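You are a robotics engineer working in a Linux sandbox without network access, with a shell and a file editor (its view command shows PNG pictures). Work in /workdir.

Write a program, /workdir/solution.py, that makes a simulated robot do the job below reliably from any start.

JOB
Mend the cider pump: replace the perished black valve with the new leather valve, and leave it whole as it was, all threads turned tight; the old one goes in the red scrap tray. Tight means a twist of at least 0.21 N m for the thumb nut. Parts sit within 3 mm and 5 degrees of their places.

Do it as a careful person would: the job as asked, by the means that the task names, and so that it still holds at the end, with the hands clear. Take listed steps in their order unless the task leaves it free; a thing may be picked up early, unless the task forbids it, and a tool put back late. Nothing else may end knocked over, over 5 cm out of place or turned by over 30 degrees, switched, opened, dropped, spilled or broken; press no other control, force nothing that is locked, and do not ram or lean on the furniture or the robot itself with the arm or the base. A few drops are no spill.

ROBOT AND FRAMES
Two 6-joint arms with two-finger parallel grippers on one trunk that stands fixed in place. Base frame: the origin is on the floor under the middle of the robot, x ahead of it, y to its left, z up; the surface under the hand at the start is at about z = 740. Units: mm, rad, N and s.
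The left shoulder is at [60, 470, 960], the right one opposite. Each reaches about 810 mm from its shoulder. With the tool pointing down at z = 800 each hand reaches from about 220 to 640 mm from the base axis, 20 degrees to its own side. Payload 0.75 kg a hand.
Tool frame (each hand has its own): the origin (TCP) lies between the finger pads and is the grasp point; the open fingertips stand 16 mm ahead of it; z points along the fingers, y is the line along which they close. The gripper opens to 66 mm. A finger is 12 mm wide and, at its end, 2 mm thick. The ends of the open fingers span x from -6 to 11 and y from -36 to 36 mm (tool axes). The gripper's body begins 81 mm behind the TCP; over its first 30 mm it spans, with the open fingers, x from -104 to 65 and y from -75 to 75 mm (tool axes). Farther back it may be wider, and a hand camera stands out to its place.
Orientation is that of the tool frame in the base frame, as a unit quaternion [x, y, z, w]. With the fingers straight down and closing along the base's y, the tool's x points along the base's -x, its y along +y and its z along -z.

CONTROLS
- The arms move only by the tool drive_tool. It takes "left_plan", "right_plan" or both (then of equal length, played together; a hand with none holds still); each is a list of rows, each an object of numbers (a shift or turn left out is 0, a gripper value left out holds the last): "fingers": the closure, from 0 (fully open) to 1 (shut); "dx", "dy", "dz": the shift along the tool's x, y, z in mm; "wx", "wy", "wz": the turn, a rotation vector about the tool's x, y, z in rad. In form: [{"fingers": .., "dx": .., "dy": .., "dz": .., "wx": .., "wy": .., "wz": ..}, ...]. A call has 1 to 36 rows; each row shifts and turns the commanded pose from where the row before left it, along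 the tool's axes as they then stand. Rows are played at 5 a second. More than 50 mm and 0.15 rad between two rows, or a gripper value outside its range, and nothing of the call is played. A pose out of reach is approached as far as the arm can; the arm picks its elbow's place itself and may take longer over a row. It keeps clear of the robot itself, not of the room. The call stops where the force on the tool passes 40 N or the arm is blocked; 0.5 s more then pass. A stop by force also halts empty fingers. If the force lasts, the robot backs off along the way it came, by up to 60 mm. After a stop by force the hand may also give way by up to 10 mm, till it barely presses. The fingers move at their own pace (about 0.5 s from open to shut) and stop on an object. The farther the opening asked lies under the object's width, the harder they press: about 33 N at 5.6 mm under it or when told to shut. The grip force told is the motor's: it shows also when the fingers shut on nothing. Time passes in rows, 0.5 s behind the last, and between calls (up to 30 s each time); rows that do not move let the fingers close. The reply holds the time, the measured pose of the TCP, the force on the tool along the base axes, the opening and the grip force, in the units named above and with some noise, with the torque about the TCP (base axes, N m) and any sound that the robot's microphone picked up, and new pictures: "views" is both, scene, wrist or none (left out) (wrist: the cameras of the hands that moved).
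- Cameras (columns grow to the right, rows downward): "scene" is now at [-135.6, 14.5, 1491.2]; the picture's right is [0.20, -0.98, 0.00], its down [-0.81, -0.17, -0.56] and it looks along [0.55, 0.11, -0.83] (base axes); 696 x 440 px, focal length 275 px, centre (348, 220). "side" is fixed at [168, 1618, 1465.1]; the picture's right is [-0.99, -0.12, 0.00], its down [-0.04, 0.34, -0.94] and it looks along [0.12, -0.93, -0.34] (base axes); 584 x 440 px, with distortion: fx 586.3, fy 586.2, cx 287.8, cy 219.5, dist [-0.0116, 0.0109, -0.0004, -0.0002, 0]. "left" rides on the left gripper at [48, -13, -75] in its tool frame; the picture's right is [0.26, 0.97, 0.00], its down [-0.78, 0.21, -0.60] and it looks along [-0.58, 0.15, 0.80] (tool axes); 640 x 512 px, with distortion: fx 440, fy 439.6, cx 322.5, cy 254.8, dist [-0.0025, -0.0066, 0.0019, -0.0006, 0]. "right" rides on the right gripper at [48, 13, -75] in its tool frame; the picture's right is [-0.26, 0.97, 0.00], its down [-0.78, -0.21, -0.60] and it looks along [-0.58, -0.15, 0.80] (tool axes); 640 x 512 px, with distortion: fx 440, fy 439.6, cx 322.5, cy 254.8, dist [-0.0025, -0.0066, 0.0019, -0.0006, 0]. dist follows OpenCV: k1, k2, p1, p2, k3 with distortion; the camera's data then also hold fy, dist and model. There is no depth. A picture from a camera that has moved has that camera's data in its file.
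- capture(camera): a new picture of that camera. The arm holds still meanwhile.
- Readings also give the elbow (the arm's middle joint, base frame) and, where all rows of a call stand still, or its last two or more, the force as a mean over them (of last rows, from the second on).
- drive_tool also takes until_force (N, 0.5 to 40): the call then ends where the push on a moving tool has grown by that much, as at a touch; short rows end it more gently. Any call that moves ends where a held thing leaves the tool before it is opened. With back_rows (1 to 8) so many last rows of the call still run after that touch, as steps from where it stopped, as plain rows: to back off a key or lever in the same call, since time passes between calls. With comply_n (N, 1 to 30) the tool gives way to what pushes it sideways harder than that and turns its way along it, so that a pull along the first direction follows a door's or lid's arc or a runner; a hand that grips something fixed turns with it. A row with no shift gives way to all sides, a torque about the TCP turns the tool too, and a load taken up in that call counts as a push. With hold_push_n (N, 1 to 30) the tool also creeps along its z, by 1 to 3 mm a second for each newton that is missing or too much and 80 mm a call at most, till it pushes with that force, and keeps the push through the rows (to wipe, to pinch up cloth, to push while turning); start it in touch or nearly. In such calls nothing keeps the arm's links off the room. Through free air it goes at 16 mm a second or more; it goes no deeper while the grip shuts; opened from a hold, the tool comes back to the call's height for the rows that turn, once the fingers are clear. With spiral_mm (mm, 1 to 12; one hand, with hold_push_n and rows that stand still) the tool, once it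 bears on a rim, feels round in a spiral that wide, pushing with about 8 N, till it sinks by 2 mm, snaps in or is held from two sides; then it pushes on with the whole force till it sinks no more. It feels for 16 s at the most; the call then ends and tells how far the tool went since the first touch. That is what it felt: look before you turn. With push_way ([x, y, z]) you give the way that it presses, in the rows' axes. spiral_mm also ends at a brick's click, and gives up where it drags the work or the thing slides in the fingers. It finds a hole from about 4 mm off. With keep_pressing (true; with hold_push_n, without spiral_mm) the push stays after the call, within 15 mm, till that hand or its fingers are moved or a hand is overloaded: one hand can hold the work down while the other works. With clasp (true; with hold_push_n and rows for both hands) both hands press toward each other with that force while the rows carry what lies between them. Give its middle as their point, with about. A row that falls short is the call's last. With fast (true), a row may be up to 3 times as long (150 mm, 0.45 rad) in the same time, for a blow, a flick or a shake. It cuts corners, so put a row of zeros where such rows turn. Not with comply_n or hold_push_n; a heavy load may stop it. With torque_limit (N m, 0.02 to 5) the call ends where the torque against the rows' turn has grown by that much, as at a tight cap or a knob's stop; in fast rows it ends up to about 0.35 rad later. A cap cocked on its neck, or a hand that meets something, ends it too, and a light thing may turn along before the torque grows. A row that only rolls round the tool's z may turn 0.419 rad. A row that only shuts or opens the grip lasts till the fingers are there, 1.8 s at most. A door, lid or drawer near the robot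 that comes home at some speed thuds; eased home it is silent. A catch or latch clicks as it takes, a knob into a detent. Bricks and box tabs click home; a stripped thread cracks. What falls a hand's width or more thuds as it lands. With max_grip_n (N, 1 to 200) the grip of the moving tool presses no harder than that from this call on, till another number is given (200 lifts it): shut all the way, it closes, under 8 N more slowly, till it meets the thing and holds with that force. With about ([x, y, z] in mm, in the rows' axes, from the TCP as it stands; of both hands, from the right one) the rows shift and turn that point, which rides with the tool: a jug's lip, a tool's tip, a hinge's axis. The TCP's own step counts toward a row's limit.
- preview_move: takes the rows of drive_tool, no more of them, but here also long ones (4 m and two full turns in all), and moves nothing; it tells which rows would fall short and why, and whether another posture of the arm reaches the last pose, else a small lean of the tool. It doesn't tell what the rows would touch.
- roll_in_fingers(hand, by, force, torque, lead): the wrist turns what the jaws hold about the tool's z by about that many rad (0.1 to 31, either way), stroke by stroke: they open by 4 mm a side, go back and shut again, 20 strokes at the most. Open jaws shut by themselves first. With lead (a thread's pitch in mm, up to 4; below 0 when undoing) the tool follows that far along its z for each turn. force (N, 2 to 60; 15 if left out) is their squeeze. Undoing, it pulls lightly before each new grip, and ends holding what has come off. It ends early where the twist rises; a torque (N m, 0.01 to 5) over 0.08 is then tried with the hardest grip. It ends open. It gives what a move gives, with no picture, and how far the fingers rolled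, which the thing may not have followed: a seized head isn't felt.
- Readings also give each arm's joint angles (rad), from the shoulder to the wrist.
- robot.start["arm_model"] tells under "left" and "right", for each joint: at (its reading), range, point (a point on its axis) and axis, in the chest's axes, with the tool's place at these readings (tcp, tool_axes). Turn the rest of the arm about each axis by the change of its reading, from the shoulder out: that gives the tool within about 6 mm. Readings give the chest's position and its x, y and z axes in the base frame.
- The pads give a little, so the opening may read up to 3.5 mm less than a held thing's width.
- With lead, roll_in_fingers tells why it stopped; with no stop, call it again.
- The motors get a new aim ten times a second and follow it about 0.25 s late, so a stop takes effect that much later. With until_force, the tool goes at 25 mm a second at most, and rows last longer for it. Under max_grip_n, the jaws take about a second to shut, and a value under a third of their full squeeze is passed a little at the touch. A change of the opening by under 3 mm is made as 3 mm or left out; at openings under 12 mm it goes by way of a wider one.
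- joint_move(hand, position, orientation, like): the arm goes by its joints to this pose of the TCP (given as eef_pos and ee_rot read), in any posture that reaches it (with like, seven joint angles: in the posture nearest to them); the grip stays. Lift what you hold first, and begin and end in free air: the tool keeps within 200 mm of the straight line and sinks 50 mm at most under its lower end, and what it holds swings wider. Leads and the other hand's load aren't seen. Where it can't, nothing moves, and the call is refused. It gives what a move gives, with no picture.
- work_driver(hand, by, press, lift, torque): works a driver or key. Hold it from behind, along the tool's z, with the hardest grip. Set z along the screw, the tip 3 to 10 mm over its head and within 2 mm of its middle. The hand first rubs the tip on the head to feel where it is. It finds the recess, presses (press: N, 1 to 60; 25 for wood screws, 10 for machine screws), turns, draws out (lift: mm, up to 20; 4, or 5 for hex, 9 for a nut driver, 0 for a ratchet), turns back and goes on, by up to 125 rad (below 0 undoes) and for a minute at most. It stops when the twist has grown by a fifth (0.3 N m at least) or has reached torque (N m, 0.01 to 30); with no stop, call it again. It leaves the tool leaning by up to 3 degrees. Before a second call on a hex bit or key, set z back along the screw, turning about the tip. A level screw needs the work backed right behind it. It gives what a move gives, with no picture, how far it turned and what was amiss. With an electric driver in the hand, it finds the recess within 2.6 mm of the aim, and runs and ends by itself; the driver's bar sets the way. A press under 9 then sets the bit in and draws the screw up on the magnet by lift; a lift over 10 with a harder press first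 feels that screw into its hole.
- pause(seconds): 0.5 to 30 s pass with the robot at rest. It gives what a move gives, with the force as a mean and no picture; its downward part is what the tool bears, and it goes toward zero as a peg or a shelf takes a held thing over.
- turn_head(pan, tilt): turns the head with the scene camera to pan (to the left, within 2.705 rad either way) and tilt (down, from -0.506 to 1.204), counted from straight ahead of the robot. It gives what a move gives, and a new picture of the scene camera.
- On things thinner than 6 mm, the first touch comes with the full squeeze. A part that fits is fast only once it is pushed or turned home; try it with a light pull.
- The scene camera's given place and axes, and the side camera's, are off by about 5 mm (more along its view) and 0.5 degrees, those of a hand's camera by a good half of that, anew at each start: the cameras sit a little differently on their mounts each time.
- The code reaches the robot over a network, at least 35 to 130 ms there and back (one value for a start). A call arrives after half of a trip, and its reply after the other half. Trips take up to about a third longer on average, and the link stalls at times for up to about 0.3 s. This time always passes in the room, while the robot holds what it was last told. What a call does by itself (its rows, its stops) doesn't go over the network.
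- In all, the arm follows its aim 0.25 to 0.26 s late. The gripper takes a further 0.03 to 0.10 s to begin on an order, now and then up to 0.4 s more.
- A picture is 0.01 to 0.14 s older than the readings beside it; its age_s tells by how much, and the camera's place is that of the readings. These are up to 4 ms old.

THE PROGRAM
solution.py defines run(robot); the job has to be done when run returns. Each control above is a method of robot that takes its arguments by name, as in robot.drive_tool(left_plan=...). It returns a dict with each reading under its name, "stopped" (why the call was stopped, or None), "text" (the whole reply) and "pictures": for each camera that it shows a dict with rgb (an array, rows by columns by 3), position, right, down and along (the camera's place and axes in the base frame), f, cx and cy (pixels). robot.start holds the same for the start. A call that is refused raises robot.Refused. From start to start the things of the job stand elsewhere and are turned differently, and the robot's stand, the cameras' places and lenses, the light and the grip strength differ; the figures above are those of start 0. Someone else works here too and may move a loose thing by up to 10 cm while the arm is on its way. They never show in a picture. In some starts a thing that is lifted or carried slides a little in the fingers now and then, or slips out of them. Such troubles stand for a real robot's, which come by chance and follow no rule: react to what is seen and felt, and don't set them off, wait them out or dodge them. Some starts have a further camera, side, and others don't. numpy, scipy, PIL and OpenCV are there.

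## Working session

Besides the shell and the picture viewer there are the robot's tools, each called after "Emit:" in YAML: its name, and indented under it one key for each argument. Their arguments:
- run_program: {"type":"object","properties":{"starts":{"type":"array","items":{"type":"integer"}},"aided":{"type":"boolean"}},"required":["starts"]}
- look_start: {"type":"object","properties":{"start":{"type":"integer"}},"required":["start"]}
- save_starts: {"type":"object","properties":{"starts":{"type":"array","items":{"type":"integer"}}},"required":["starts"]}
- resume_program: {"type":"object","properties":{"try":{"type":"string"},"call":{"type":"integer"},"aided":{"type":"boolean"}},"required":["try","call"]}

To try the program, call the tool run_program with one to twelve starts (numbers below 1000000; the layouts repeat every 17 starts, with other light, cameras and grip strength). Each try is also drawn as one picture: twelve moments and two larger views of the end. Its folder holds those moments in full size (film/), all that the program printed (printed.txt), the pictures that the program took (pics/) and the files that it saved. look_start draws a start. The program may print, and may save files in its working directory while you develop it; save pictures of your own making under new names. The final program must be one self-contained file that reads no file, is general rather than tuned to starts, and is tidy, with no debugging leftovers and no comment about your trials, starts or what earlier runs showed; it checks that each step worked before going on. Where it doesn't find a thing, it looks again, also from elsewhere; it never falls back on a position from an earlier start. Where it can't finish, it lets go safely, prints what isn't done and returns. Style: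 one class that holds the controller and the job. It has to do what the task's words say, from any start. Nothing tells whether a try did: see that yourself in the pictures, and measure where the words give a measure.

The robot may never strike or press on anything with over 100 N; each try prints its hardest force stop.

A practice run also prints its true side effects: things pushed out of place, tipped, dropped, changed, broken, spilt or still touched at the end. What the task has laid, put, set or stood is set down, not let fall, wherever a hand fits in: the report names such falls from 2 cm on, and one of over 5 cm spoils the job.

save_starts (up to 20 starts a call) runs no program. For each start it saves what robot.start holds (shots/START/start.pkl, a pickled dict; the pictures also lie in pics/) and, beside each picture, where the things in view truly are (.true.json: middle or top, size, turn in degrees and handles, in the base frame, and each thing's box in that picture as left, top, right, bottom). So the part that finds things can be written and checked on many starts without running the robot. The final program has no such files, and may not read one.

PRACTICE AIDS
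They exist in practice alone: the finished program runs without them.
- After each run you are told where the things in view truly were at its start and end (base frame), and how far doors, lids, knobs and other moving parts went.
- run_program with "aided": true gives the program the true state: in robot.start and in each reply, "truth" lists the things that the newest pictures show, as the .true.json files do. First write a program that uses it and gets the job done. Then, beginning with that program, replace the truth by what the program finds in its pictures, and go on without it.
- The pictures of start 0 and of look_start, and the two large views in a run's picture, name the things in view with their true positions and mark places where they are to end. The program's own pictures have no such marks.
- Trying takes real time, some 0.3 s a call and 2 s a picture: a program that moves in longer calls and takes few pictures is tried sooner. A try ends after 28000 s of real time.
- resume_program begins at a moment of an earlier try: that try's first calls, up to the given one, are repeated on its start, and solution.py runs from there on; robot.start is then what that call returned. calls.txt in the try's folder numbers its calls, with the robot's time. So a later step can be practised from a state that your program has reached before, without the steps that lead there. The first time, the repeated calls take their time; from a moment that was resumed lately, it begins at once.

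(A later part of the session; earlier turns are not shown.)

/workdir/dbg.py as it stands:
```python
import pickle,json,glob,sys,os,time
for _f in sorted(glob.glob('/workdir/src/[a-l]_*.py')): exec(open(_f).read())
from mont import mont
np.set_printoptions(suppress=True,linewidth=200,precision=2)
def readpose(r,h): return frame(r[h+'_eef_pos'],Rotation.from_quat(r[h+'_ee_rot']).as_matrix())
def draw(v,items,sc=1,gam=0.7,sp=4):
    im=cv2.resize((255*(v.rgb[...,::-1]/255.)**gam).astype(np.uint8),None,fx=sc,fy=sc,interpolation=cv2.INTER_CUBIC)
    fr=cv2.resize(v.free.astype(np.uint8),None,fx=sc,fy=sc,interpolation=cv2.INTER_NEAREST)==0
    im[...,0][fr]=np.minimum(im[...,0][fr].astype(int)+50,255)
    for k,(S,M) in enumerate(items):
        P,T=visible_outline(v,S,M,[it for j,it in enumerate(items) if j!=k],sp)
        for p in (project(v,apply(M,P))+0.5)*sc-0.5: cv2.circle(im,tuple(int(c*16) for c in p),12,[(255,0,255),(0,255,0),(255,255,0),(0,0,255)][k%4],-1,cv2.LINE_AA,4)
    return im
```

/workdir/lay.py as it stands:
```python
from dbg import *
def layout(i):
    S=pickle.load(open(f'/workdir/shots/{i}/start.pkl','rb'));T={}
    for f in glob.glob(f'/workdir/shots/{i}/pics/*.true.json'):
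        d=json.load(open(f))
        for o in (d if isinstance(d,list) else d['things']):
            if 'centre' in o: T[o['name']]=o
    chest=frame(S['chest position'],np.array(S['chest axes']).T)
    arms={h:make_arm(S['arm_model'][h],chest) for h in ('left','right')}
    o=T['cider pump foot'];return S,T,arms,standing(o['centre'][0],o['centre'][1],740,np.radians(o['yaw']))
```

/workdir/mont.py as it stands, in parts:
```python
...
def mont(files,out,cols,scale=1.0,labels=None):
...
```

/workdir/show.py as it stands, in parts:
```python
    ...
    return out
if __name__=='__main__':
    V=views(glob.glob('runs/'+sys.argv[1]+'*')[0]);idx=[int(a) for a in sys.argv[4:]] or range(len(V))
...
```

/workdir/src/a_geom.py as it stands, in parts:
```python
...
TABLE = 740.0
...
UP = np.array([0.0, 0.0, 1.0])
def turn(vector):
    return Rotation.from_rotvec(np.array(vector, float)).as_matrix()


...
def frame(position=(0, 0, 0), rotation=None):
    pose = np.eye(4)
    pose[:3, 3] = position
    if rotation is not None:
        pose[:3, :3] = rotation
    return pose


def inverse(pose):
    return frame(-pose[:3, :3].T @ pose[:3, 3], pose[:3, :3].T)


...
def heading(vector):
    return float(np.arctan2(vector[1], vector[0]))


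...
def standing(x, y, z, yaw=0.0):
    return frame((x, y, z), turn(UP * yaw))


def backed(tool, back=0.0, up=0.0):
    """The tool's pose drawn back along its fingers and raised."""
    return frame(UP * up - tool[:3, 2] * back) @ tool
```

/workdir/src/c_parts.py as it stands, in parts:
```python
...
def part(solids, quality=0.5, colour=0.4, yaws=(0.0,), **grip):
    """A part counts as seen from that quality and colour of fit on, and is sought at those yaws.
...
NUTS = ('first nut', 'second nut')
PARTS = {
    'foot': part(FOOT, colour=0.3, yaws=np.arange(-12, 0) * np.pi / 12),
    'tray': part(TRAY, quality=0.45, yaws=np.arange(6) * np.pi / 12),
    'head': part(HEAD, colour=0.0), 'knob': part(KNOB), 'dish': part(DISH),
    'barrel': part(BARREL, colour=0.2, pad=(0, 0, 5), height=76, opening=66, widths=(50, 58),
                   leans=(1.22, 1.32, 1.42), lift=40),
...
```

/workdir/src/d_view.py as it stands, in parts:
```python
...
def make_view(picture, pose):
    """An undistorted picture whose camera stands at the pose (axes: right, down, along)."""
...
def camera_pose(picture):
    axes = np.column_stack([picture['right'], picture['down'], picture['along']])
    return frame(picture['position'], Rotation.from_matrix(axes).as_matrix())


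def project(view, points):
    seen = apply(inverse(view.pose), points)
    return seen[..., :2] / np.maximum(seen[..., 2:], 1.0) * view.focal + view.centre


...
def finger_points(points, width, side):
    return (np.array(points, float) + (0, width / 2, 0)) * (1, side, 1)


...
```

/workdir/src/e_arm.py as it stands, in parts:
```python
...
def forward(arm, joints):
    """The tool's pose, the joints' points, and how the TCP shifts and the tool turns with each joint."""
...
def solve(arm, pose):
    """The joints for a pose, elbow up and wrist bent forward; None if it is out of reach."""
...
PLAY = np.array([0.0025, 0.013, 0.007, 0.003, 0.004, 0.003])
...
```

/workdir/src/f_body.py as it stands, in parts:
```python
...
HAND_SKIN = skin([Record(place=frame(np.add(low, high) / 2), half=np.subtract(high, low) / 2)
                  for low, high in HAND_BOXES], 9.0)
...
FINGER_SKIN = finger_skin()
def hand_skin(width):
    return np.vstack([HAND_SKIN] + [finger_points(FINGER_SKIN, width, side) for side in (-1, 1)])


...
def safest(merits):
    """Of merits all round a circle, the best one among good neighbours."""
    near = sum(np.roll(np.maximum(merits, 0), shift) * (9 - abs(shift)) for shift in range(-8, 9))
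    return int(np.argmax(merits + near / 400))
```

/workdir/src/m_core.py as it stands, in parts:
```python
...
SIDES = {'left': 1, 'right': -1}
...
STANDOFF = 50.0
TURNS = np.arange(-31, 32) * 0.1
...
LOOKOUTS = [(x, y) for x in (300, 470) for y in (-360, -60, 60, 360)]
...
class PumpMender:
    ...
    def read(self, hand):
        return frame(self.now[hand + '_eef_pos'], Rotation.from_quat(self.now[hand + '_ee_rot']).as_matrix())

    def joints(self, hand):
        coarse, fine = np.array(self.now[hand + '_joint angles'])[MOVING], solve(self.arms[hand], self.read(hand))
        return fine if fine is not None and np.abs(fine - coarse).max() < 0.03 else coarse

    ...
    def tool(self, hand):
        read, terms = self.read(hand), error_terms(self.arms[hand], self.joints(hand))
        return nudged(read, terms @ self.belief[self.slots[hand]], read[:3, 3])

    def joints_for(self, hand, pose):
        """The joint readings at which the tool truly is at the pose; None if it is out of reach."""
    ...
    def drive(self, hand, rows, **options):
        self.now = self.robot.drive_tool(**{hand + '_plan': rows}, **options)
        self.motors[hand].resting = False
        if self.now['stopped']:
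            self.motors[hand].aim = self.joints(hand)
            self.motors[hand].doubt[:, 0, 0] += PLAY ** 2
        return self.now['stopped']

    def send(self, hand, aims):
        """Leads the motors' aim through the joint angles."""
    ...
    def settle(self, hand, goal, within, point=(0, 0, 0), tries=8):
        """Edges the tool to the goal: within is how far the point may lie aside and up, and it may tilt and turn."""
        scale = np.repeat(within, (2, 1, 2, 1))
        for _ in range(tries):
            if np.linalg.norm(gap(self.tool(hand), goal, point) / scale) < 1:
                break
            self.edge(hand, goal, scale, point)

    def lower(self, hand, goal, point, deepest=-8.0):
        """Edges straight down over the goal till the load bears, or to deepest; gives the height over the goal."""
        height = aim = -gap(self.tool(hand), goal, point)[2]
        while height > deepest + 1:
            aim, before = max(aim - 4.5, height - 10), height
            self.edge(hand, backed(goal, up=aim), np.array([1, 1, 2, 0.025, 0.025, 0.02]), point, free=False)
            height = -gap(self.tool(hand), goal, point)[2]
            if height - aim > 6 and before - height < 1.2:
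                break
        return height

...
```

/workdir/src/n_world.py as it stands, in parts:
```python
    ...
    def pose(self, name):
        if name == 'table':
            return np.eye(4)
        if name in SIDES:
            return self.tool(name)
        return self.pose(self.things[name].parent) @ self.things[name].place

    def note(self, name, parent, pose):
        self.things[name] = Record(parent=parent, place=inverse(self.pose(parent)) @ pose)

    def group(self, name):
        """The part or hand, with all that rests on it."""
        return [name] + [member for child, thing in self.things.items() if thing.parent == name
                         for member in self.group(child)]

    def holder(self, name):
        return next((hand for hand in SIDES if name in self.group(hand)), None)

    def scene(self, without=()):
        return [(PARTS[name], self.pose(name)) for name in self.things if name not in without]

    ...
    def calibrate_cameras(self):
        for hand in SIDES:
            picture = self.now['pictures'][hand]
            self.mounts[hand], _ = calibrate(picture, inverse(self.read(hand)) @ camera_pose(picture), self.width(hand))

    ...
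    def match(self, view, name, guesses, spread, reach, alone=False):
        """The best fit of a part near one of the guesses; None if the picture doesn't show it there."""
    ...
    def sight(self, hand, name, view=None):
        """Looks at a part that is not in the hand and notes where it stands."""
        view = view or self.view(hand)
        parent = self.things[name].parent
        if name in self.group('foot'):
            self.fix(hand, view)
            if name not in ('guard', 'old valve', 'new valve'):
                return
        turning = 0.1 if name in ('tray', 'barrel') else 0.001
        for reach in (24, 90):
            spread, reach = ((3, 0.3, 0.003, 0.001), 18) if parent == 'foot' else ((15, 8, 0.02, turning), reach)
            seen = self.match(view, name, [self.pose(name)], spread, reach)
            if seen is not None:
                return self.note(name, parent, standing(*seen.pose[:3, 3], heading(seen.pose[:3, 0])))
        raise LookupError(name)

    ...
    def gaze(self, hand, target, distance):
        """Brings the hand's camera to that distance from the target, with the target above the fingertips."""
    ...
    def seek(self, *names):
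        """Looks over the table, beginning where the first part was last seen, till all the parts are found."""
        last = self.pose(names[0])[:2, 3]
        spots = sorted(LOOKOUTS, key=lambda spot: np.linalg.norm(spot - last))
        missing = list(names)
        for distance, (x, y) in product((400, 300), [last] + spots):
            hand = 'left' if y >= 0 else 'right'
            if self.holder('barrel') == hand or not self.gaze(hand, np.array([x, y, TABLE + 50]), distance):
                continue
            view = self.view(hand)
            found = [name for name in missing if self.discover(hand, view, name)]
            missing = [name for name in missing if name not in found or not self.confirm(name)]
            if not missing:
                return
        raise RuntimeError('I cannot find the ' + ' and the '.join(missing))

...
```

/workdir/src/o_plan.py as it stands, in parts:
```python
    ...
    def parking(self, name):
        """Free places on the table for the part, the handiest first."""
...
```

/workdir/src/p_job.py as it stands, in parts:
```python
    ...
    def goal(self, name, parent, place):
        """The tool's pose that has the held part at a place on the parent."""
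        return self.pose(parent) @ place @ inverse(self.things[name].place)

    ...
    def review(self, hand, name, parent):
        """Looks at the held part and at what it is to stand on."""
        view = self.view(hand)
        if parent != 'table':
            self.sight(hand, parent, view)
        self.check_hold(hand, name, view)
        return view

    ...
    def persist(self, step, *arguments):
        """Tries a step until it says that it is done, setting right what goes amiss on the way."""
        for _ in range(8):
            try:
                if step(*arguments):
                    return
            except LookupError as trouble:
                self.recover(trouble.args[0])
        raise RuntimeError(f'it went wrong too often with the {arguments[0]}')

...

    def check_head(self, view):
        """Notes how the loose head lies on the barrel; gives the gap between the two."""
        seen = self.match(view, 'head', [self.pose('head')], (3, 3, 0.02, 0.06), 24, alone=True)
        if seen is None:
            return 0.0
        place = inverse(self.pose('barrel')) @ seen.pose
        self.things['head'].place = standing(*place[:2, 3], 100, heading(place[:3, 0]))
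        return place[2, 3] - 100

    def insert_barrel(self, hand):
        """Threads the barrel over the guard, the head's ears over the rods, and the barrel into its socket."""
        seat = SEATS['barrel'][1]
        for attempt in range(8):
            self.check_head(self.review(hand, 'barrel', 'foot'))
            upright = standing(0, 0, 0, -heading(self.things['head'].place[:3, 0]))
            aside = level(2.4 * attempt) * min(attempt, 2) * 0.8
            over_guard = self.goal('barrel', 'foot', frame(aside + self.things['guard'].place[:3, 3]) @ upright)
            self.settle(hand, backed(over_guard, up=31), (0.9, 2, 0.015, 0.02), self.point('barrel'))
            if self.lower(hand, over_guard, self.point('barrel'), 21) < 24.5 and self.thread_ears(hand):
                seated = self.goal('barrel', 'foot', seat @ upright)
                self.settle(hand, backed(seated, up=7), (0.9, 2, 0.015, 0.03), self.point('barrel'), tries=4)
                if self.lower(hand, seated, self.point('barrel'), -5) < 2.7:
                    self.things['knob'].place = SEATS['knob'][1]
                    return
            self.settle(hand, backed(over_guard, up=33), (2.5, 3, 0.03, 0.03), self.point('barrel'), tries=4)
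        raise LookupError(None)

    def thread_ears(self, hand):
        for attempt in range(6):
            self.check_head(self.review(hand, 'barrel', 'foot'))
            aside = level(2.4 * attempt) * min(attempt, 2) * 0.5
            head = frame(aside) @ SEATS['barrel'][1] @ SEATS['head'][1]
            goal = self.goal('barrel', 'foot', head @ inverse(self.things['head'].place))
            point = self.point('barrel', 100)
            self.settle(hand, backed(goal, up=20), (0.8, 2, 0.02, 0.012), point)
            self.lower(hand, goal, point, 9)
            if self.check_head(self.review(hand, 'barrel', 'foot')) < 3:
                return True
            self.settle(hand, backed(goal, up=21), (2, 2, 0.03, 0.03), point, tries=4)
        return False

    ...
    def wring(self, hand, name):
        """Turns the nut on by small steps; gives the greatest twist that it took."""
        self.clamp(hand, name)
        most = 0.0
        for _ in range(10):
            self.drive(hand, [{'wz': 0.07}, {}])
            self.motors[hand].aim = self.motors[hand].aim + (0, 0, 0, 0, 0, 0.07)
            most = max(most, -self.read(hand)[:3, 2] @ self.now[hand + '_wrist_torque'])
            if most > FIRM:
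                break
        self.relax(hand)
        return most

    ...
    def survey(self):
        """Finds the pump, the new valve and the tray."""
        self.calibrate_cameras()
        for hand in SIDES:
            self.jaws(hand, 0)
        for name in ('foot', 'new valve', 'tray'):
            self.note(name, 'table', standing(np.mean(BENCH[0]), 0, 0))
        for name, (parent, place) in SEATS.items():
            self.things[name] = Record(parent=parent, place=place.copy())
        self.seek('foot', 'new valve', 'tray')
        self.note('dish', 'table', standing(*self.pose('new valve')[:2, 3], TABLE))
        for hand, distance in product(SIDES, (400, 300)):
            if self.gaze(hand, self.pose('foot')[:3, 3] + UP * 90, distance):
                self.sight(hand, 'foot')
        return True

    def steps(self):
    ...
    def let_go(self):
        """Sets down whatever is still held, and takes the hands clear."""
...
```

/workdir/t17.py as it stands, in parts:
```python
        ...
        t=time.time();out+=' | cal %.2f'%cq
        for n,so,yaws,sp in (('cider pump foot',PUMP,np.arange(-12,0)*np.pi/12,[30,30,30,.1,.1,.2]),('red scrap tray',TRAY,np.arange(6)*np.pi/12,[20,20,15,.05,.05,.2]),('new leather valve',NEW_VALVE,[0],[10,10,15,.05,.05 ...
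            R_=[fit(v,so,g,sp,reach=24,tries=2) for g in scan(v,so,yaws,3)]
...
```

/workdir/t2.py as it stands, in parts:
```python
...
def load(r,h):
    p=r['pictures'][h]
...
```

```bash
        return ([('find the parts', lambda _: self.survey(), 'search')]
                + [(f'take off the {nut}', self.unscrew, nut) for nut in NUTS]
                + [('lift off the barrel, plunger and head', self.park, 'barrel'),
                   ('take out the valve guard', self.park, 'guard'),
                   ('lay the old valve in the scrap tray', self.install, 'old valve', 'tray', TRAY_FLOOR, 25),
                   ('seat the new valve', self.install, 'new valve', *valve_seat, 2.7),
                   ('put back the valve guard', self.install, 'guard', *SEATS['guard'], 1.8),
                   ('put back the barrel, plunger and head', self.install, 'barrel', *SEATS['barrel'], 5)]
                + [(f'start the {nut} on its rod', self.start_thread, nut) for nut in NUTS]
                + [(f'tighten the {nut}', self.tighten, nut) for nut in NUTS])

    def let_go(self):
        """Sets down whatever is still held, and takes the hands clear."""
        for hand in SIDES:
            try:
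                for name in self.group(hand)[1:2]:
                    self.set_aside(name)
                self.rest(hand)
            except (LookupError, RuntimeError, self.robot.Refused) as trouble:
                print(f'The {hand} hand could not be cleared: {trouble}')

    def mend(self):
        steps = self.steps()
        try:
            while steps:
                self.persist(*steps[0][1:])
                print('Done:', steps.pop(0)[0])
        except (LookupError, RuntimeError, self.robot.Refused) as trouble:
            print(f'Stopped, as {trouble}. Not done:', '; '.join(step[0] for step in steps))
        self.let_go()
E
cat > src/z_run.py <<'E'


def run(robot):
    PumpMender(robot).mend()
E
cat > mk.sh <<'E'
#!/bin/sh
# mk.sh: final program; mk.sh dev: with the logging subclass
cd /workdir
if [ "$1" = dev ]; then cat src/[a-y]_*.py dev.py > solution.py; else cat src/[a-z]_*.py > solution.py; fi
python3 -m py_compile solution.py
E
sh mk.sh; wc solution.py
```

```text
 1616  9727 81938 solution.py
```

```bash
cd /workdir && python3 - <<'E'
def rep(f,a,b):
    s=open(f).read();assert a in s,(f,a);open(f,'w').write(s.replace(a,b))
rep('src/m_core.py',"aim, before = max(aim - 4.5, height - 10), height","aim, before = max(aim - 4.5, height - 10, min(deepest, aim - 2)), height")
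rep('src/n_world.py',"product((400, 300), [last] + spots)","product((400, 340), [last] + spots)")
rep('src/n_world.py',"if name not in ('guard', 'old valve', 'new valve'):","if name not in ('guard', 'new valve') or parent != 'foot':")
rep('src/p_job.py',"""        self.seek('foot', 'new valve', 'tray')
        self.note('dish', 'table', standing(*self.pose('new valve')[:2, 3], TABLE))
        for hand, distance in product(SIDES, (400, 300)):
            if self.gaze(hand, self.pose('foot')[:3, 3] + UP * 90, distance):
                self.sight(hand, 'foot')
""","""        self.seek('foot')
        self.seek('new valve', 'tray')
        self.note('dish', 'table', standing(*self.pose('new valve')[:2, 3], TABLE))
        for hand in SIDES:
            if self.gaze(hand, self.pose('foot')[:3, 3] + UP * 90, 300):
                self.sight(hand, 'foot')
""")
rep('src/p_job.py',"""        for _ in range(8):
            try:
                if step(*arguments):
                    return
            except LookupError as trouble:
                self.recover(trouble.args[0])
""","""        amiss = []
        for _ in range(8):
            try:
                while amiss:
                    self.recover(amiss[-1])
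                    amiss.pop()
                if step(*arguments):
                    return
            except LookupError as trouble:
                amiss = [name for name in amiss if name != trouble.args[0]] + [trouble.args[0]]
""")
rep('src/p_job.py',"""            self.drive(hand, [{'wz': 0.07}, {}])
            self.motors[hand].aim = self.motors[hand].aim + (0, 0, 0, 0, 0, 0.07)
""","""            self.send(hand, [self.motors[hand].aim + (0, 0, 0, 0, 0, 0.07)] * 2)
""")
rep('src/p_job.py','''    def check_head(self, view):
        """Notes how the loose head lies on the barrel; gives the gap between the two."""
        seen = self.match(view, 'head', [self.pose('head')], (3, 3, 0.02, 0.06), 24, alone=True)
        if seen is None:
            return 0.0
        place = inverse(self.pose('barrel')) @ seen.pose
        self.things['head'].place = standing(*place[:2, 3], 100, heading(place[:3, 0]))
        return place[2, 3] - 100
''','''    def check_head(self, hand, free):
        """Notes how the loose head lies on the held barrel; gives the gap under it, which is none if it is free."""
        view = self.review(hand, 'barrel', 'foot')
        seen = self.match(view, 'head', [self.pose('head')], (3, 3, 0.02, 0.06), 24, alone=True)
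        if seen is None:
            return 0.0
        place = inverse(self.pose('barrel')) @ seen.pose
        self.things['head'].place = standing(*place[:2, 3], 100, heading(place[:3, 0]))
        if free:
            self.things['barrel'].place = self.things['barrel'].place @ frame(UP * (place[2, 3] - 100))
        return place[2, 3] - 100
''')
rep('src/p_job.py',"            self.check_head(self.review(hand, 'barrel', 'foot'))","            self.check_head(hand, free=True)")
rep('src/p_job.py',"if self.check_head(self.review(hand, 'barrel', 'foot')) < 3:","if self.check_head(hand, free=False) < 3:")
rep('src/n_world.py',"last = self.pose(names[0])[:2, 3]\n        spots = sorted(LOOKOUTS, key=lambda spot: np.linalg.norm(spot - last))","last = self.pose(names[0])[:2, 3]\n        spots = sorted(LOOKOUTS, key=lambda spot: np.linalg.norm(spot - last))")
E
cat > mock.py <<'E'
import pickle,json,glob,sys,time
exec(''.join(open(f).read() for f in sorted(glob.glob('/workdir/src/[a-y]_*.py'))))
np.set_printoptions(suppress=True,linewidth=200,precision=2)
def truth(i):
    S=pickle.load(open(f'/workdir/shots/{i%17}/start.pkl','rb'));T={}
    for f in glob.glob(f'/workdir/shots/{i%17}/pics/*.true.json'):
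        for o in json.load(open(f))['things']:
            if 'centre' in o: T[o['name']]=o
    def P(n,z,d): o=T.get(n,d);return standing(o['centre'][0],o['centre'][1],z,np.radians(o['yaw']))
    W={'foot':P('cider pump foot',740,0),'new valve':P('new leather valve',744,dict(centre=(450,380),yaw=0)),'tray':P('red scrap tray',740,dict(centre=(520,-300),yaw=0))}
    if i>=17:
        r=np.random.default_rng(i)
        while 1:
            f=(r.uniform(310,465),r.uniform(-100,120));v=(r.uniform(400,505),r.uniform(200,490));t=(r.uniform(430,590),r.uniform(-380,-100))
            if np.hypot(*np.subtract(f,v))>215 and np.hypot(*np.subtract(f,t))>215: break
        W={'foot':standing(*f,740,r.uniform(-2.3,-.75)),'new valve':standing(*v,744),'tray':standing(*t,740,r.uniform(-.3,.3))}
    return S,W
class Fake:
    class Refused(Exception): pass
    def __init__(s,S): s.start=S;s.now=dict(S);s.now['stopped']=None;s.t=0;s.cmd={};s.q={};s.grip=24
    def drive_tool(s,**k):
        h='left' if 'left_plan' in k else 'right';rows=k[h+'_plan'];assert 1<=len(rows)<=36;s.t+=.65+.2*len(rows);arm=s.m.arms[h]
        if h not in s.cmd: s.cmd[h]=s.m.read(h);s.q[h]=s.m.joints(h)
        for r in rows:
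            d=[r.get(a,0) for a in ('dx','dy','dz','wx','wy','wz')];s.cmd[h]=s.cmd[h]@frame(d[:3],turn(d[3:]))
            a=solve(arm,s.cmd[h]);assert a is not None and a[2]>.2,'short';s.q[h]=np.clip(s.q[h],a-PLAY,a+PLAY)
            if 'fingers' in r: s.now[h+'_width']=max(66*(1-r['fingers']),s.grip if r['fingers']==1 else 0);s.t+=.3
        T=forward(arm,s.q[h])[0];s.now[h+'_eef_pos']=T[:3,3];s.now[h+'_ee_rot']=Rotation.from_matrix(T[:3,:3]).as_quat();s.now[h+'_joint angles']=np.insert(s.q[h],2,0)
        return dict(s.now)
class M(PumpMender):
    def __init__(s,i):
        S,s.W=truth(i);r=Fake(S);r.m=s;super().__init__(r);s.out=[];s.views=0
    def calibrate_cameras(s):
        for h in SIDES: s.mounts[h]=inverse(s.read(h))@camera_pose(s.now['pictures'][h])
    def view(s,h): s.views+=1;return Record(pose=s.tool(h)@s.mounts[h],focal=np.array([440,440.]),centre=np.array([320,256.]))
    def discover(s,h,v,n):
        p=project(v,s.W[n][:3,3])
        if not(40<p[0]<600 and 30<p[1]<400): return False
        s.note(n,'table',s.W[n]);return True
    def sight(s,h,n,view=None): s.views+=view is None
    def check_hold(s,*a): pass
    def check_head(s,*a,**k): return 0
    def clamp(s,h,n): s.robot.grip=np.mean(PARTS[n].widths);super().clamp(h,n)
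    def lower(s,h,g,p,deepest=-8): s.settle(h,backed(g,up=max(0,deepest)),(1,1,.02,.02),p);return max(0,deepest)
    def comes_away(s,h): return s.holder(NUTS[0]) is None and s.holder(NUTS[1]) is None
    def stroke(s,h,n,a,**o): s.robot.grip=26;super().stroke(h,n,a,**o);return bool(o) and s.things[n].place[2,3]<=156
    def wring(s,h,n): return .35
    def turning(s,n,arcs):
        t=time.time();b=super().turning(n,arcs)
        if len(s.out)<6: s.out.append('%s%s %.1f/%.2f'%('arc' if arcs else 'rol',b.hand[0],b.span,b.lean))
        return b
    def take(s,n,g):
        if n not in NUTS: s.out.append('%s:%s%.1f m%.1f'%(n[:3],g.hand[0],np.arccos(-g.hold[2,2]),g.merit))
        super().take(n,g)
    def release(s,n,p,pl):
        if p=='table': s.out.append('>(%d,%d)'%tuple(pl[:2,3]))
        super().release(n,p,pl)
    def recover(s,n): s.out.append('RECOVER %s'%n);super().recover(n)
    def travel(s,h,g):
        if V: print('travel',h,g[:3,3],'way %.2f lean %.2f'%(heading(g[:3,1])-1.57,np.arccos(-g[2,2])),s.joints_for(h,g),flush=True)
        super().travel(h,g)
V=0
if __name__=='__main__':
    import traceback
    V='v' in sys.argv
    for i in [int(a) for a in sys.argv[1:] if a!='v']:
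        m=M(i);t=time.time()
        try:
            for st in m.steps(): m.persist(*st[1:])
            m.let_go();r='OK'
        except Exception as e:
            r='FAIL %s: %r'%(st[0],e)
            if V or not isinstance(e,RuntimeError): traceback.print_exc()
        print(i,m.W['foot'][:2,3].round(),round(np.degrees(heading(m.W['foot'][:3,0]))),r,'sim %.0f cpu %.0f views %d'%(m.robot.t,time.time()-t,m.views),' '.join(m.out),flush=True)
E
export OMP_NUM_THREADS=1; python3 -c "
from mock import *
m=M(0);a=m.arms['left'];print(a.axes[5]@a.tool[:3,2])"; timeout 500 python3 mock.py 9 0
```

```text
-0.999999663220926
9 [377. 117.] -83 FAIL take off the first nut: RuntimeError('there is no room for the first nut') sim 199 cpu 30 views 23 roll 1.4/0.07 arcl 1.0/0.00
0 [391.  52.] -109 FAIL take off the first nut: RuntimeError('there is no room for the first nut') sim 179 cpu 34 views 21 roll 1.5/0.14 arcl 1.0/0.00
```

```bash
cd /workdir && cat > rep.py <<'E'
def rep(f,a,b):
    f='/workdir/src/'+[n for n in __import__('os').listdir('/workdir/src') if n.startswith(f+'_')][0] if len(f)==1 else f
    s=open(f).read();assert a in s,(f,a);open(f,'w').write(s.replace(a,b))
E
python3 - <<'E'
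from rep import rep
rep('p',"self.motors[hand].aim + (0, 0, 0, 0, 0, 0.07)","self.motors[hand].aim - (0, 0, 0, 0, 0, 0.07)")
rep('f',"4 + 0.04 * np.linalg.norm(points, axis=1)","2 + 0.05 * np.linalg.norm(points, axis=1)")
rep('c',"height=11.5","height=12")
E
export OMP_NUM_THREADS=1; (timeout 550 python3 mock.py 9 1 > v/a.txt 2>&1 &  timeout 550 python3 mock.py 0 3 > v/b.txt 2>&1; wait); cat v/a.txt v/b.txt
```

```text
9 [377. 117.] -83 OK sim 878 cpu 49 views 94 roll 1.4/0.07 arcl 1.0/0.00 >(304,300) roll 1.1/0.00 arcl 1.0/0.00 >(240,-20) bar:r1.2 m1.1 >(240,-180) gua:l0.8 m1.0 >(336,-100) old:r0.8 m0.9 new:l0.6 m1.1 gua:l0.8 m1.0 bar:r1.2 m1.1
1 [463.  55.] -62 FAIL take off the second nut: RuntimeError('there is no room for the second nut') sim 340 cpu 40 views 29 roll 1.4/0.07 arcl 1.0/0.00 >(368,220) rolr 1.2/0.37 arcr 0.7/0.50
0 [391.  52.] -109 FAIL lift off the barrel, plunger and head: RuntimeError('I find no clear way for the right hand') sim 389 cpu 23 views 38 roll 1.4/0.07 arcl 1.0/0.00 >(272,180) rolr 1.3/0.00 arcl 1.0/0.00 >(240,60) bar:r1.2 m1.1
3 [403. -72.] -61 FAIL lift off the barrel, plunger and head: RuntimeError('I find no clear way for the right hand') sim 369 cpu 18 views 34 roll 1.4/0.07 arcr 1.0/0.00 >(240,-100) rolr 1.4/0.07 arcr 1.0/0.00 >(304,-220) bar:r1.2 m0.9
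```

```bash
cd /workdir && cat > t18.py <<'E'
from lay import *
ims=[]
for i in range(17):
    S=layout(i)[0]
    if 'side' not in S['pictures']: continue
    p=S['pictures']['side'];v=make_view(p,camera_pose(p));im=v.rgb[...,::-1].copy()
    for x,c in ((150,(0,0,255)),(200,(0,255,0)),(250,(255,0,0))):
        for q in project(v,[(x,y,740) for y in range(-600,601,40)]): cv2.circle(im,tuple(int(a) for a in q),1,c,-1)
    ims.append(im)
mont(ims[:6],'v/m1.png',3,1)
E
python3 t18.py; export OMP_NUM_THREADS=1; python3 - <<'E'
from rep import rep
rep('o',"        points, scene = hand_skin(thing.opening), self.scene(self.group(name))\n","        points, scene = hand_skin(thing.opening, tips=False), self.scene(self.group(name))\n")
rep('o',"points, best = hand_skin(PARTS[name].opening), Record","points, best = hand_skin(PARTS[name].opening, tips=False), Record")
rep('f',"""def hand_skin(width):
    return np.vstack([HAND_SKIN] + [finger_points(FINGER_SKIN, width, side) for side in (-1, 1)])""","""def hand_skin(width, tips=True):
    fingers = FINGER_SKIN if tips else FINGER_SKIN[FINGER_SKIN[:, 2] < 3]
    return np.vstack([HAND_SKIN] + [finger_points(fingers, width, side) for side in (-1, 1)])""")
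E
timeout 300 python3 mock.py 0 v 2>&1 | grep -v "^ " | tail -5
```

```text
travel right [381.24   1.28 880.9 ] way 1.38 lean 1.22 [ 0.79  0.57  1.87  2.19  0.7  -2.55]
travel right [ 398.66 -414.95  857.98] way -1.31 lean 1.22 [ 0.68  0.57  2.   -1.03  1.49  2.62]
Traceback (most recent call last):
RuntimeError: I find no clear way for the right hand
0 [391.  52.] -109 FAIL lift off the barrel, plunger and head: RuntimeError('I find no clear way for the right hand') sim 389 cpu 22 views 38 roll 1.4/0.07 arcl 1.0/0.00 >(272,180) rolr 1.3/0.00 arcl 1.0/0.00 >(240,60) bar:r1.2 m1.1
```

View /workdir/v/m1.png

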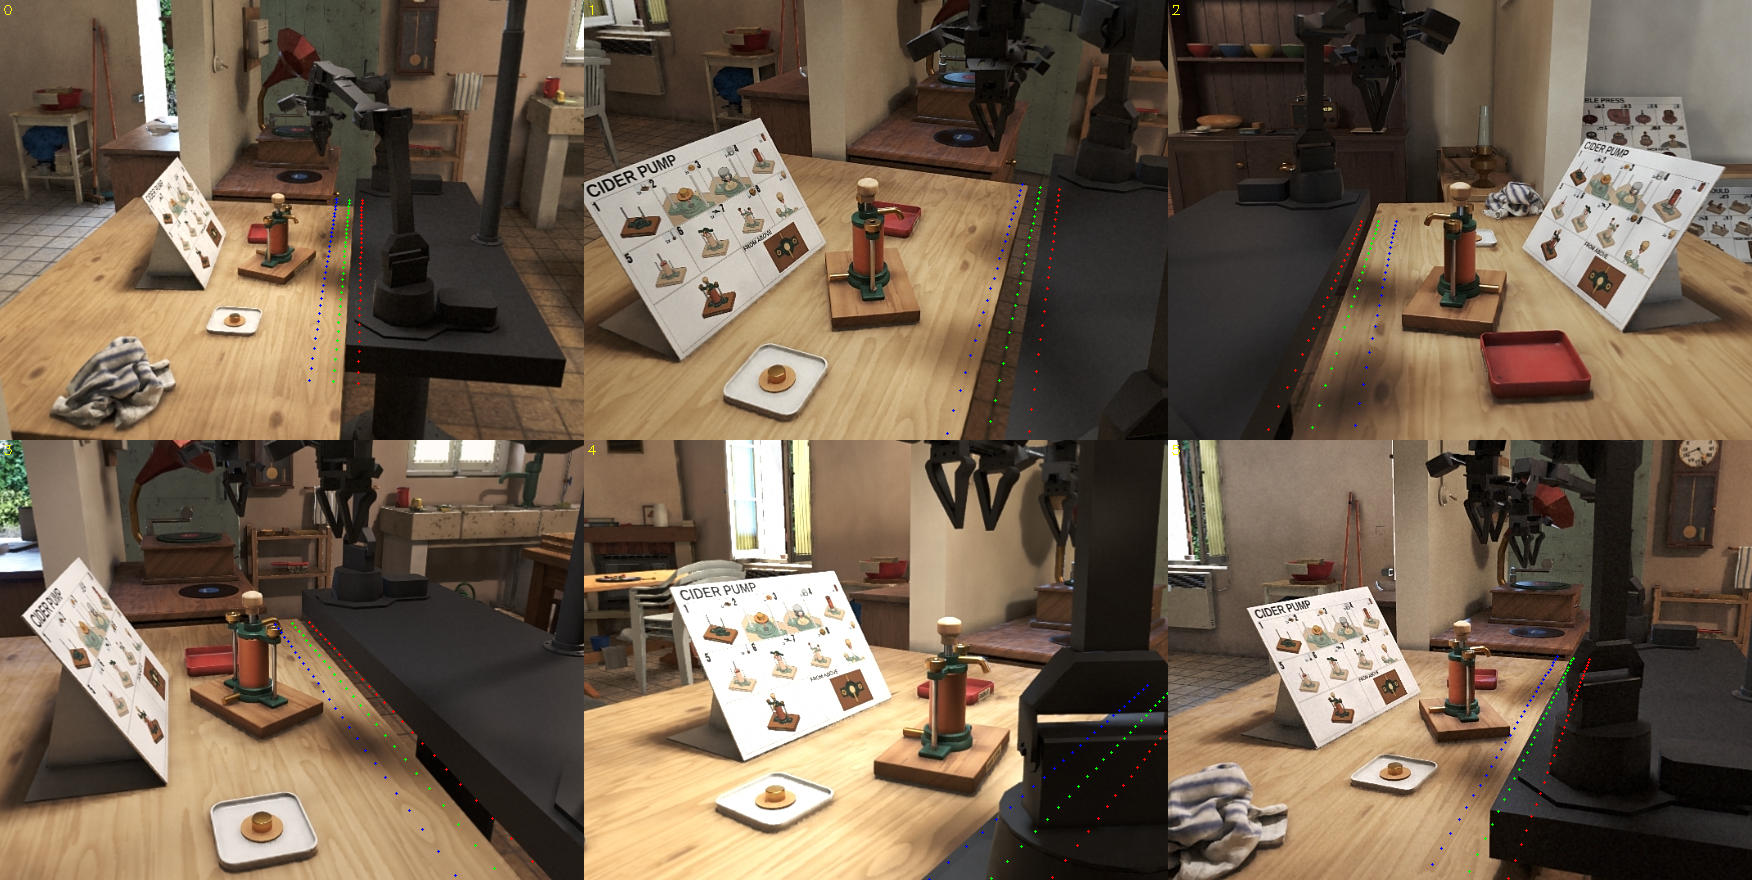

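```bash
cd /workdir && cat > t18.py <<'E'
from lay import *
ims=[]
X,Y=np.meshgrid(np.arange(760,100,-3),np.arange(720,-720,-3),indexing='ij')
for i in range(17):
    S=layout(i)[0];p=S['pictures']['scene'];v=make_view(p,camera_pose(p))
    q=project(v,np.stack([X,Y,0*X+740],-1)).astype(np.float32)
    im=cv2.remap((255*(v.rgb[...,::-1]/255.)**.7).astype(np.uint8),q[...,0],q[...,1],cv2.INTER_LINEAR)
    for x,c in ((200,(0,255,0)),(250,(255,0,0)),(450,(0,0,255))): im[(760-x)//3,::6]=c
    for y in (-500,0,500): im[::6,(720-y)//3]=(255,255,0)
    ims.append(im)
mont(ims,'v/m1.png',4,1)
E
python3 t18.py
```

```text
(no output)
```

View /workdir/v/m1.png

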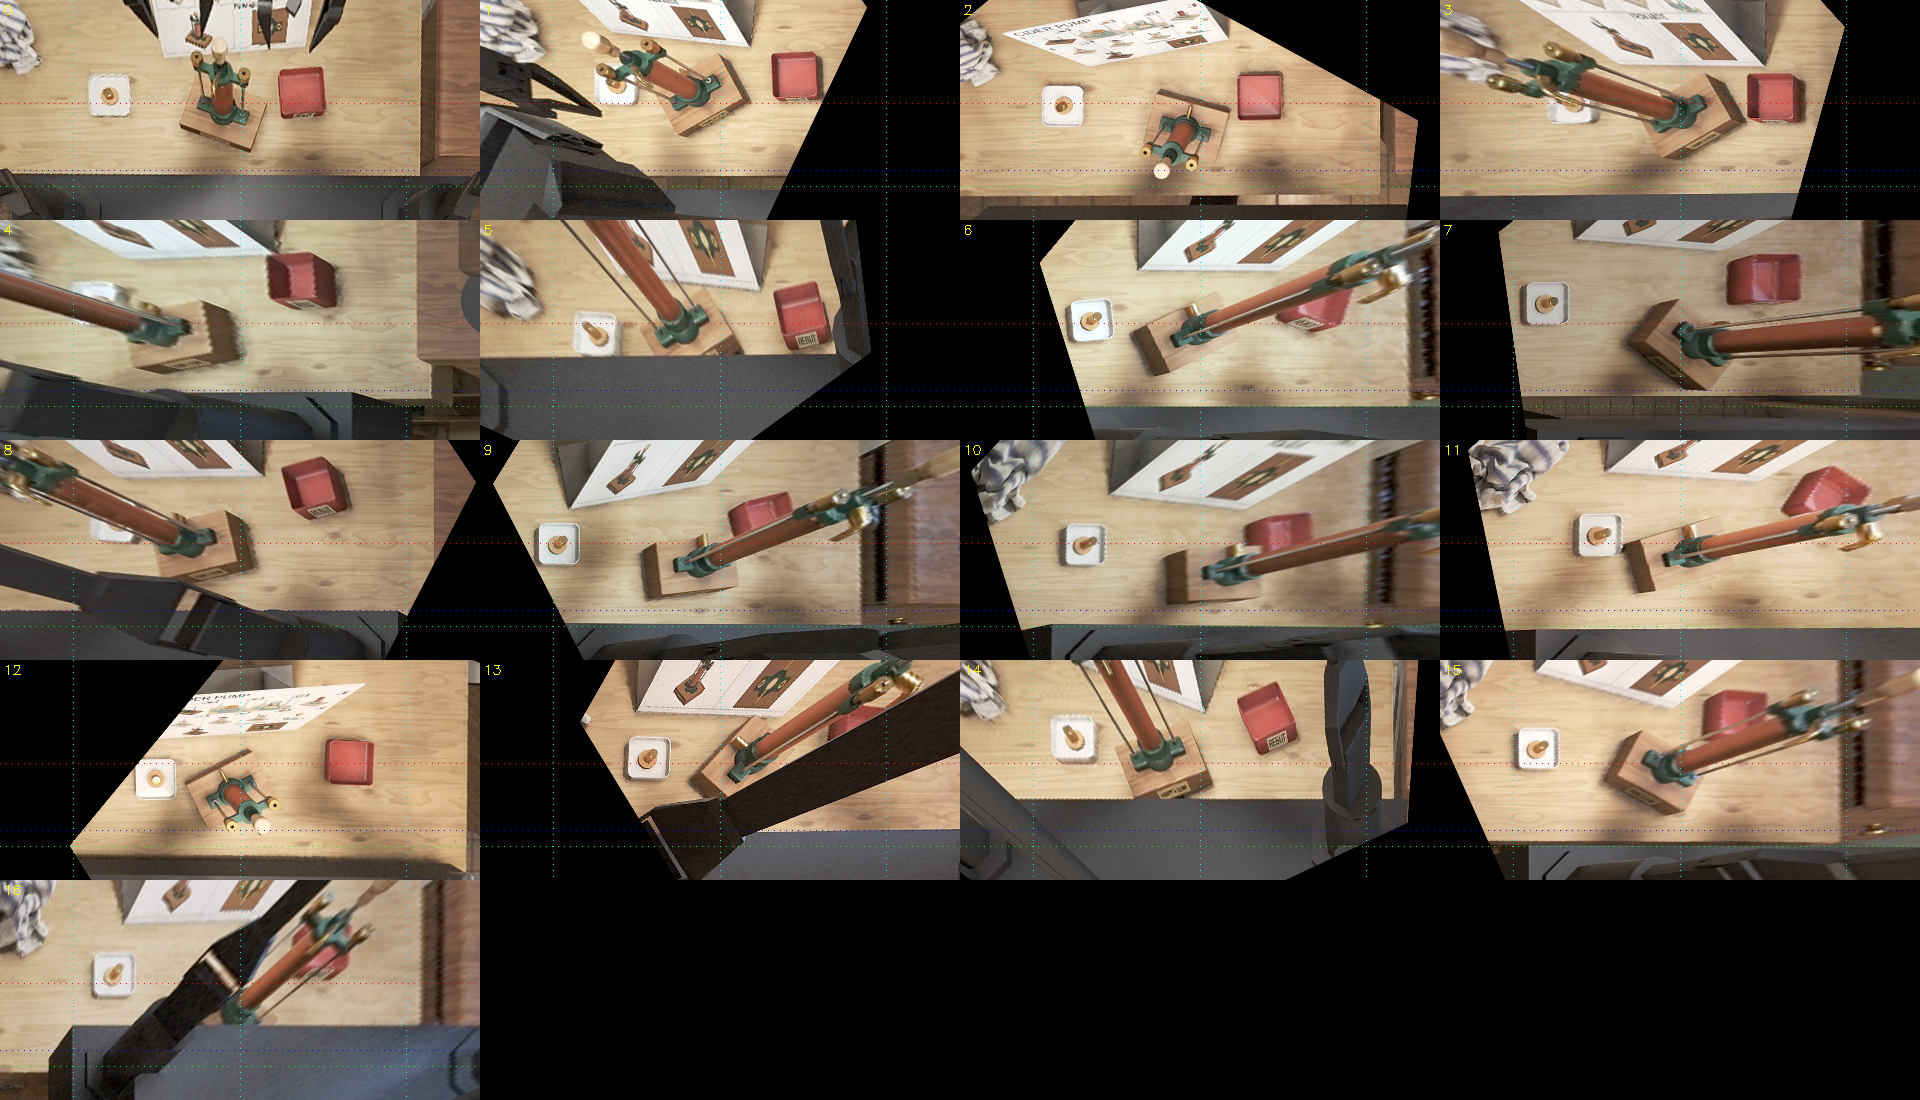

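```bash
cd /workdir
python3 - <<'E'
from rep import rep
rep('m',"PARKING = [(x, y) for x in range(240, 401, 32) for y in range(-500, 501, 40)]","PARKING = [(x, y) for x in range(285, 450, 32) for y in range(-440, 441, 40)]")
rep('o','''    def merits(self, hand, name, tools):
        """The merit of each of these poses for gripping the part or for letting go of it, hand nearer than part."""
        thing = PARTS[name]
        points, scene = hand_skin(thing.opening, tips=False), self.scene(self.group(name))
        return np.array([-1.0 if tool[0, 2] < -0.15 and tool[0, 3] - 230 * tool[0, 2] > 470 else
                         self.merit(hand, [tool, backed(tool, up=thing.lift), backed(tool, STANDOFF)], points, scene)
                         for tool in tools])
''','''    def merits(self, hand, name, tools):
        """The merit and the joints of each pose for gripping the part or letting go; the wrist stays off the back."""
        thing = PARTS[name]
        points, scene = hand_skin(thing.opening, tips=False), self.scene(self.group(name))
        merits = [-1.0 if tool[0, 2] < -0.15 and tool[0, 3] - 230 * tool[0, 2] > 490 else
                  self.merit(hand, [tool, backed(tool, up=thing.lift), backed(tool, STANDOFF)], points, scene)
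                  for tool in tools]
        return np.array(merits), np.array([self.joints_for(hand, tool) if merit > 0 else np.zeros(6)
                                           for tool, merit in zip(tools, merits)])

    def strain(self, name, first, last):
        """What it costs in merit to carry the part from one posture to another; the barrel has to stay upright."""
        change = np.abs(last - first).max(-1)
        return 0.03 * change + (change > 1.9) * (name == 'barrel')

    def best_turn(self, name, parent, place, turns):
        """The turn of its place at which the held part is best set down, and the merit of that."""
        hand, places = self.holder(name), [place @ standing(0, 0, 0, angle) for angle in turns]
        merits, postures = self.merits(hand, name, [self.goal(name, parent, option) for option in places])
        merits = merits - self.strain(name, self.joints(hand), postures)
        return places[safest(merits)], merits.max()
''')
rep('o','''            here = tables[hand, lean]
            if here.max() <= best.merit:
                continue
            there = self.merits(hand, name, [target @ hold for hold in holds])
            merits = np.minimum(here, there if keep_yaw else there.max())
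            if merits.max() > best.merit:
                best = Record(merit=merits.max() + 0.05, hand=hand, hold=holds[safest(merits)], target=target)
            if best.merit > 0.9:
                break
''','''            here, first = tables[hand, lean]
            here = here * np.where((name == 'barrel') & (np.abs(TURNS - np.pi / 2) > 0.5), 0.7, 1)
            if here.max() <= best.merit:
                continue
            there, last = self.merits(hand, name, [target @ hold for hold in holds])
            merits = np.minimum(here[:, None], there) - self.strain(name, first[:, None], last)
            merits = merits.diagonal() if keep_yaw else merits.max(1)
            if merits.max() > best.merit:
                best = Record(merit=merits.max() + 0.05, hand=hand, hold=holds[safest(merits)], target=target)
            if best.merit > 0.85:
                break
''')
rep('p',"if self.merits(hand, name, [self.pose(name) @ hold])[0] < 0.3:","if self.merits(hand, name, [self.pose(name) @ hold])[0].max() < 0.3:")
rep('p','''            places = [place @ standing(0, 0, 0, angle) for angle in turns]
            merits = self.merits(hand, name, [self.goal(name, parent, option) for option in places])
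            if merits.max() < 0.2:
                raise LookupError(None)
            chosen = places[safest(merits)]
''','''            chosen, merit = self.best_turn(name, parent, place, turns)
            if merit < 0.15:
                raise LookupError(None)
''')
rep('p','''        hand, hold = self.holder(name), inverse(self.things[name].place)
        for spot in self.parking(name):
            if self.merits(hand, name, [spot @ standing(0, 0, 0, angle) @ hold for angle in TURNS]).max() > 0.8:
''','''        for enough, spot in product((0.85, 0.4), self.parking(name)):
            if self.best_turn(name, 'table', spot, TURNS)[1] > enough:
''')
E
export OMP_NUM_THREADS=1; (timeout 570 python3 mock.py 0 1 2 3 4 5 6 7 8 > v/a.txt 2>&1 &  timeout 570 python3 mock.py 16 15 13 9 10 11 12 14 > v/b.txt 2>&1; wait); cat v/a.txt v/b.txt
```

```text
0 [391.  52.] -109 FAIL start the second nut on its rod: RuntimeError('I find no place to pass the second nut across') sim 596 cpu 67 views 73 roll 1.4/0.07 arcl 1.0/0.00 >(413,240) rolr 1.3/0.00 arcl 1.0/0.00 >(285,200) bar:r1.2 m0.7 >(317,-400) gua:l0.8 m0.9 >(285,320) old:r0.8 m0.9 new:l0.6 m1.0 gua:l0.8 m0.9 bar:r1.2 m0.5
1 [463.  55.] -62 OK sim 876 cpu 39 views 87 roll 1.4/0.07 arcl 1.0/0.00 >(317,200) rolr 1.2/0.37 arcr 1.0/0.50 >(349,-80) bar:r1.2 m1.0 >(381,-440) gua:l0.8 m0.9 >(285,40) old:r0.6 m1.0 new:l0.6 m1.0 gua:l0.8 m0.9 bar:r1.2 m1.0
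2 [397.  36.] -105 OK sim 875 cpu 46 views 91 roll 1.4/0.07 arcl 1.0/0.00 >(413,240) rolr 1.3/0.00 arcr 1.0/0.00 >(317,-160) bar:r1.2 m1.0 >(349,-400) gua:l0.8 m1.0 >(285,240) old:r0.6 m1.0 new:l0.6 m1.0 gua:l0.8 m0.9 bar:r1.2 m1.0
3 [403. -72.] -61 FAIL seat the new valve: RuntimeError('I find no place to pass the new valve across') sim 442 cpu 123 views 46 roll 1.4/0.07 arcr 1.0/0.00 >(285,-200) rolr 1.4/0.07 arcr 1.0/0.00 >(317,-280) bar:r1.2 m0.7 >(285,120) gua:r0.9 m0.9 >(285,-120) old:r0.6 m1.0
4 [394.  75.] -79 FAIL take off the second nut: RuntimeError('I find no clear way for the right hand') sim 193 cpu 14 views 21 roll 1.4/0.07 arcl 1.0/0.00 >(317,280) rolr 1.5/0.14
5 [375.  69.] -59 FAIL take off the second nut: RuntimeError('I find no clear way for the left hand') sim 343 cpu 15 views 30 roll 1.4/0.07 arcl 1.0/0.00 >(285,240) roll 1.2/0.00 arcl 1.0/0.00
6 [405.  74.] -64 OK sim 827 cpu 55 views 87 roll 1.4/0.07 arcl 1.0/0.00 >(285,240) rolr 1.5/0.25 arcl 0.8/0.07 >(285,-40) bar:r1.2 m1.0 >(317,-200) gua:r0.9 m0.9 >(445,-120) old:r0.6 m1.0 new:l0.6 m1.0 gua:r0.9 m0.9 bar:r1.2 m1.0
7 [376.  72.] -129 FAIL take off the second nut: RuntimeError('I find no clear way for the right hand') sim 213 cpu 12 views 24 roll 1.3/0.00 arcl 1.0/0.00 >(445,280) rolr 1.3/0.00
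8 [413.  61.] -77 FAIL take off the second nut: RuntimeError('I find no clear way for the right hand') sim 194 cpu 14 views 21 roll 1.4/0.07 arcl 1.0/0.00 >(317,240) rolr 1.5/0.14
16 [309.  69.] -130 FAIL start the first nut on its rod: RuntimeError('I find no clear way for the left hand') sim 566 cpu 53 views 69 roll 1.5/0.14 arcl 1.0/0.00 >(445,200) rolr 1.4/0.07 arcl 1.0/0.00 >(285,280) bar:l1.2 m0.8 >(349,-160) gua:r0.8 m0.9 >(445,40) old:r0.6 m1.0 new:l0.6 m1.0 gua:r0.8 m0.9 bar:l1.2 m0.8
15 [422. 108.] -119 OK sim 902 cpu 153 views 96 roll 1.4/0.07 arcl 1.0/0.00 >(317,240) roll 1.3/0.00 arcl 1.0/0.00 >(285,160) bar:l1.2 m0.9 >(349,-120) gua:l0.9 m0.9 >(381,320) old:l0.6 m0.9 >(317,-40) old:r0.6 m0.9 new:l0.6 m1.0 gua:l0.9 m0.9 bar:l1.2 m0.9
13 [419. -34.] -44 OK sim 851 cpu 44 views 86 roll 1.4/0.07 arcl 1.0/0.00 >(285,120) rolr 1.3/0.07 arcr 1.0/0.00 >(317,-160) bar:r1.2 m1.0 >(317,-280) gua:r0.9 m0.6 >(381,-200) old:r0.9 m0.9 new:l0.9 m0.9 gua:r0.9 m0.6 bar:r1.2 m1.0
9 [377. 117.] -83 OK sim 881 cpu 52 views 94 roll 1.4/0.07 arcl 1.0/0.00 >(381,320) roll 1.1/0.00 arcl 1.0/0.00 >(285,280) bar:r1.2 m0.9 >(285,-280) gua:l0.8 m1.0 >(349,-80) old:r0.8 m0.9 new:l0.6 m1.0 gua:l0.8 m1.0 bar:r1.2 m0.9
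10 [357. -36.] -87 OK sim 846 cpu 46 views 88 roll 1.4/0.07 arcl 1.0/0.00 >(349,160) rolr 1.4/0.07 arcr 1.0/0.00 >(317,-240) bar:r1.2 m0.9 >(349,-440) gua:l0.8 m1.0 >(445,160) old:r0.6 m1.0 new:l0.6 m1.0 gua:l0.8 m1.0 bar:r1.2 m0.9
11 [388.  95.] -73 OK sim 862 cpu 58 views 87 roll 1.4/0.07 arcl 1.0/0.00 >(285,280) roll 1.2/0.00 arcl 1.0/0.00 >(285,0) bar:l1.2 m0.9 >(413,-120) gua:r0.9 m0.9 >(285,-160) old:r0.6 m1.0 new:l0.6 m1.0 gua:r0.9 m0.9 bar:r1.2 m1.0
12 [378.  32.] -63 FAIL take off the second nut: RuntimeError('I find no clear way for the right hand') sim 313 cpu 11 views 26 roll 1.4/0.07 arcl 1.0/0.00 >(285,160) rolr 1.4/0.07 arcr 1.0/0.00
14 [407.  73.] -70 FAIL start the second nut on its rod: RuntimeError('I find no place to pass the second nut across') sim 553 cpu 63 views 69 roll 1.4/0.07 arcl 1.0/0.00 >(317,240) rolr 1.5/0.25 arcl 0.8/0.07 >(285,-40) bar:r1.2 m1.0 >(317,-200) gua:r0.9 m0.9 >(445,-120) old:r0.6 m1.0 new:l0.6 m1.0 gua:r0.9 m0.9 bar:r1.2 m1.0
```

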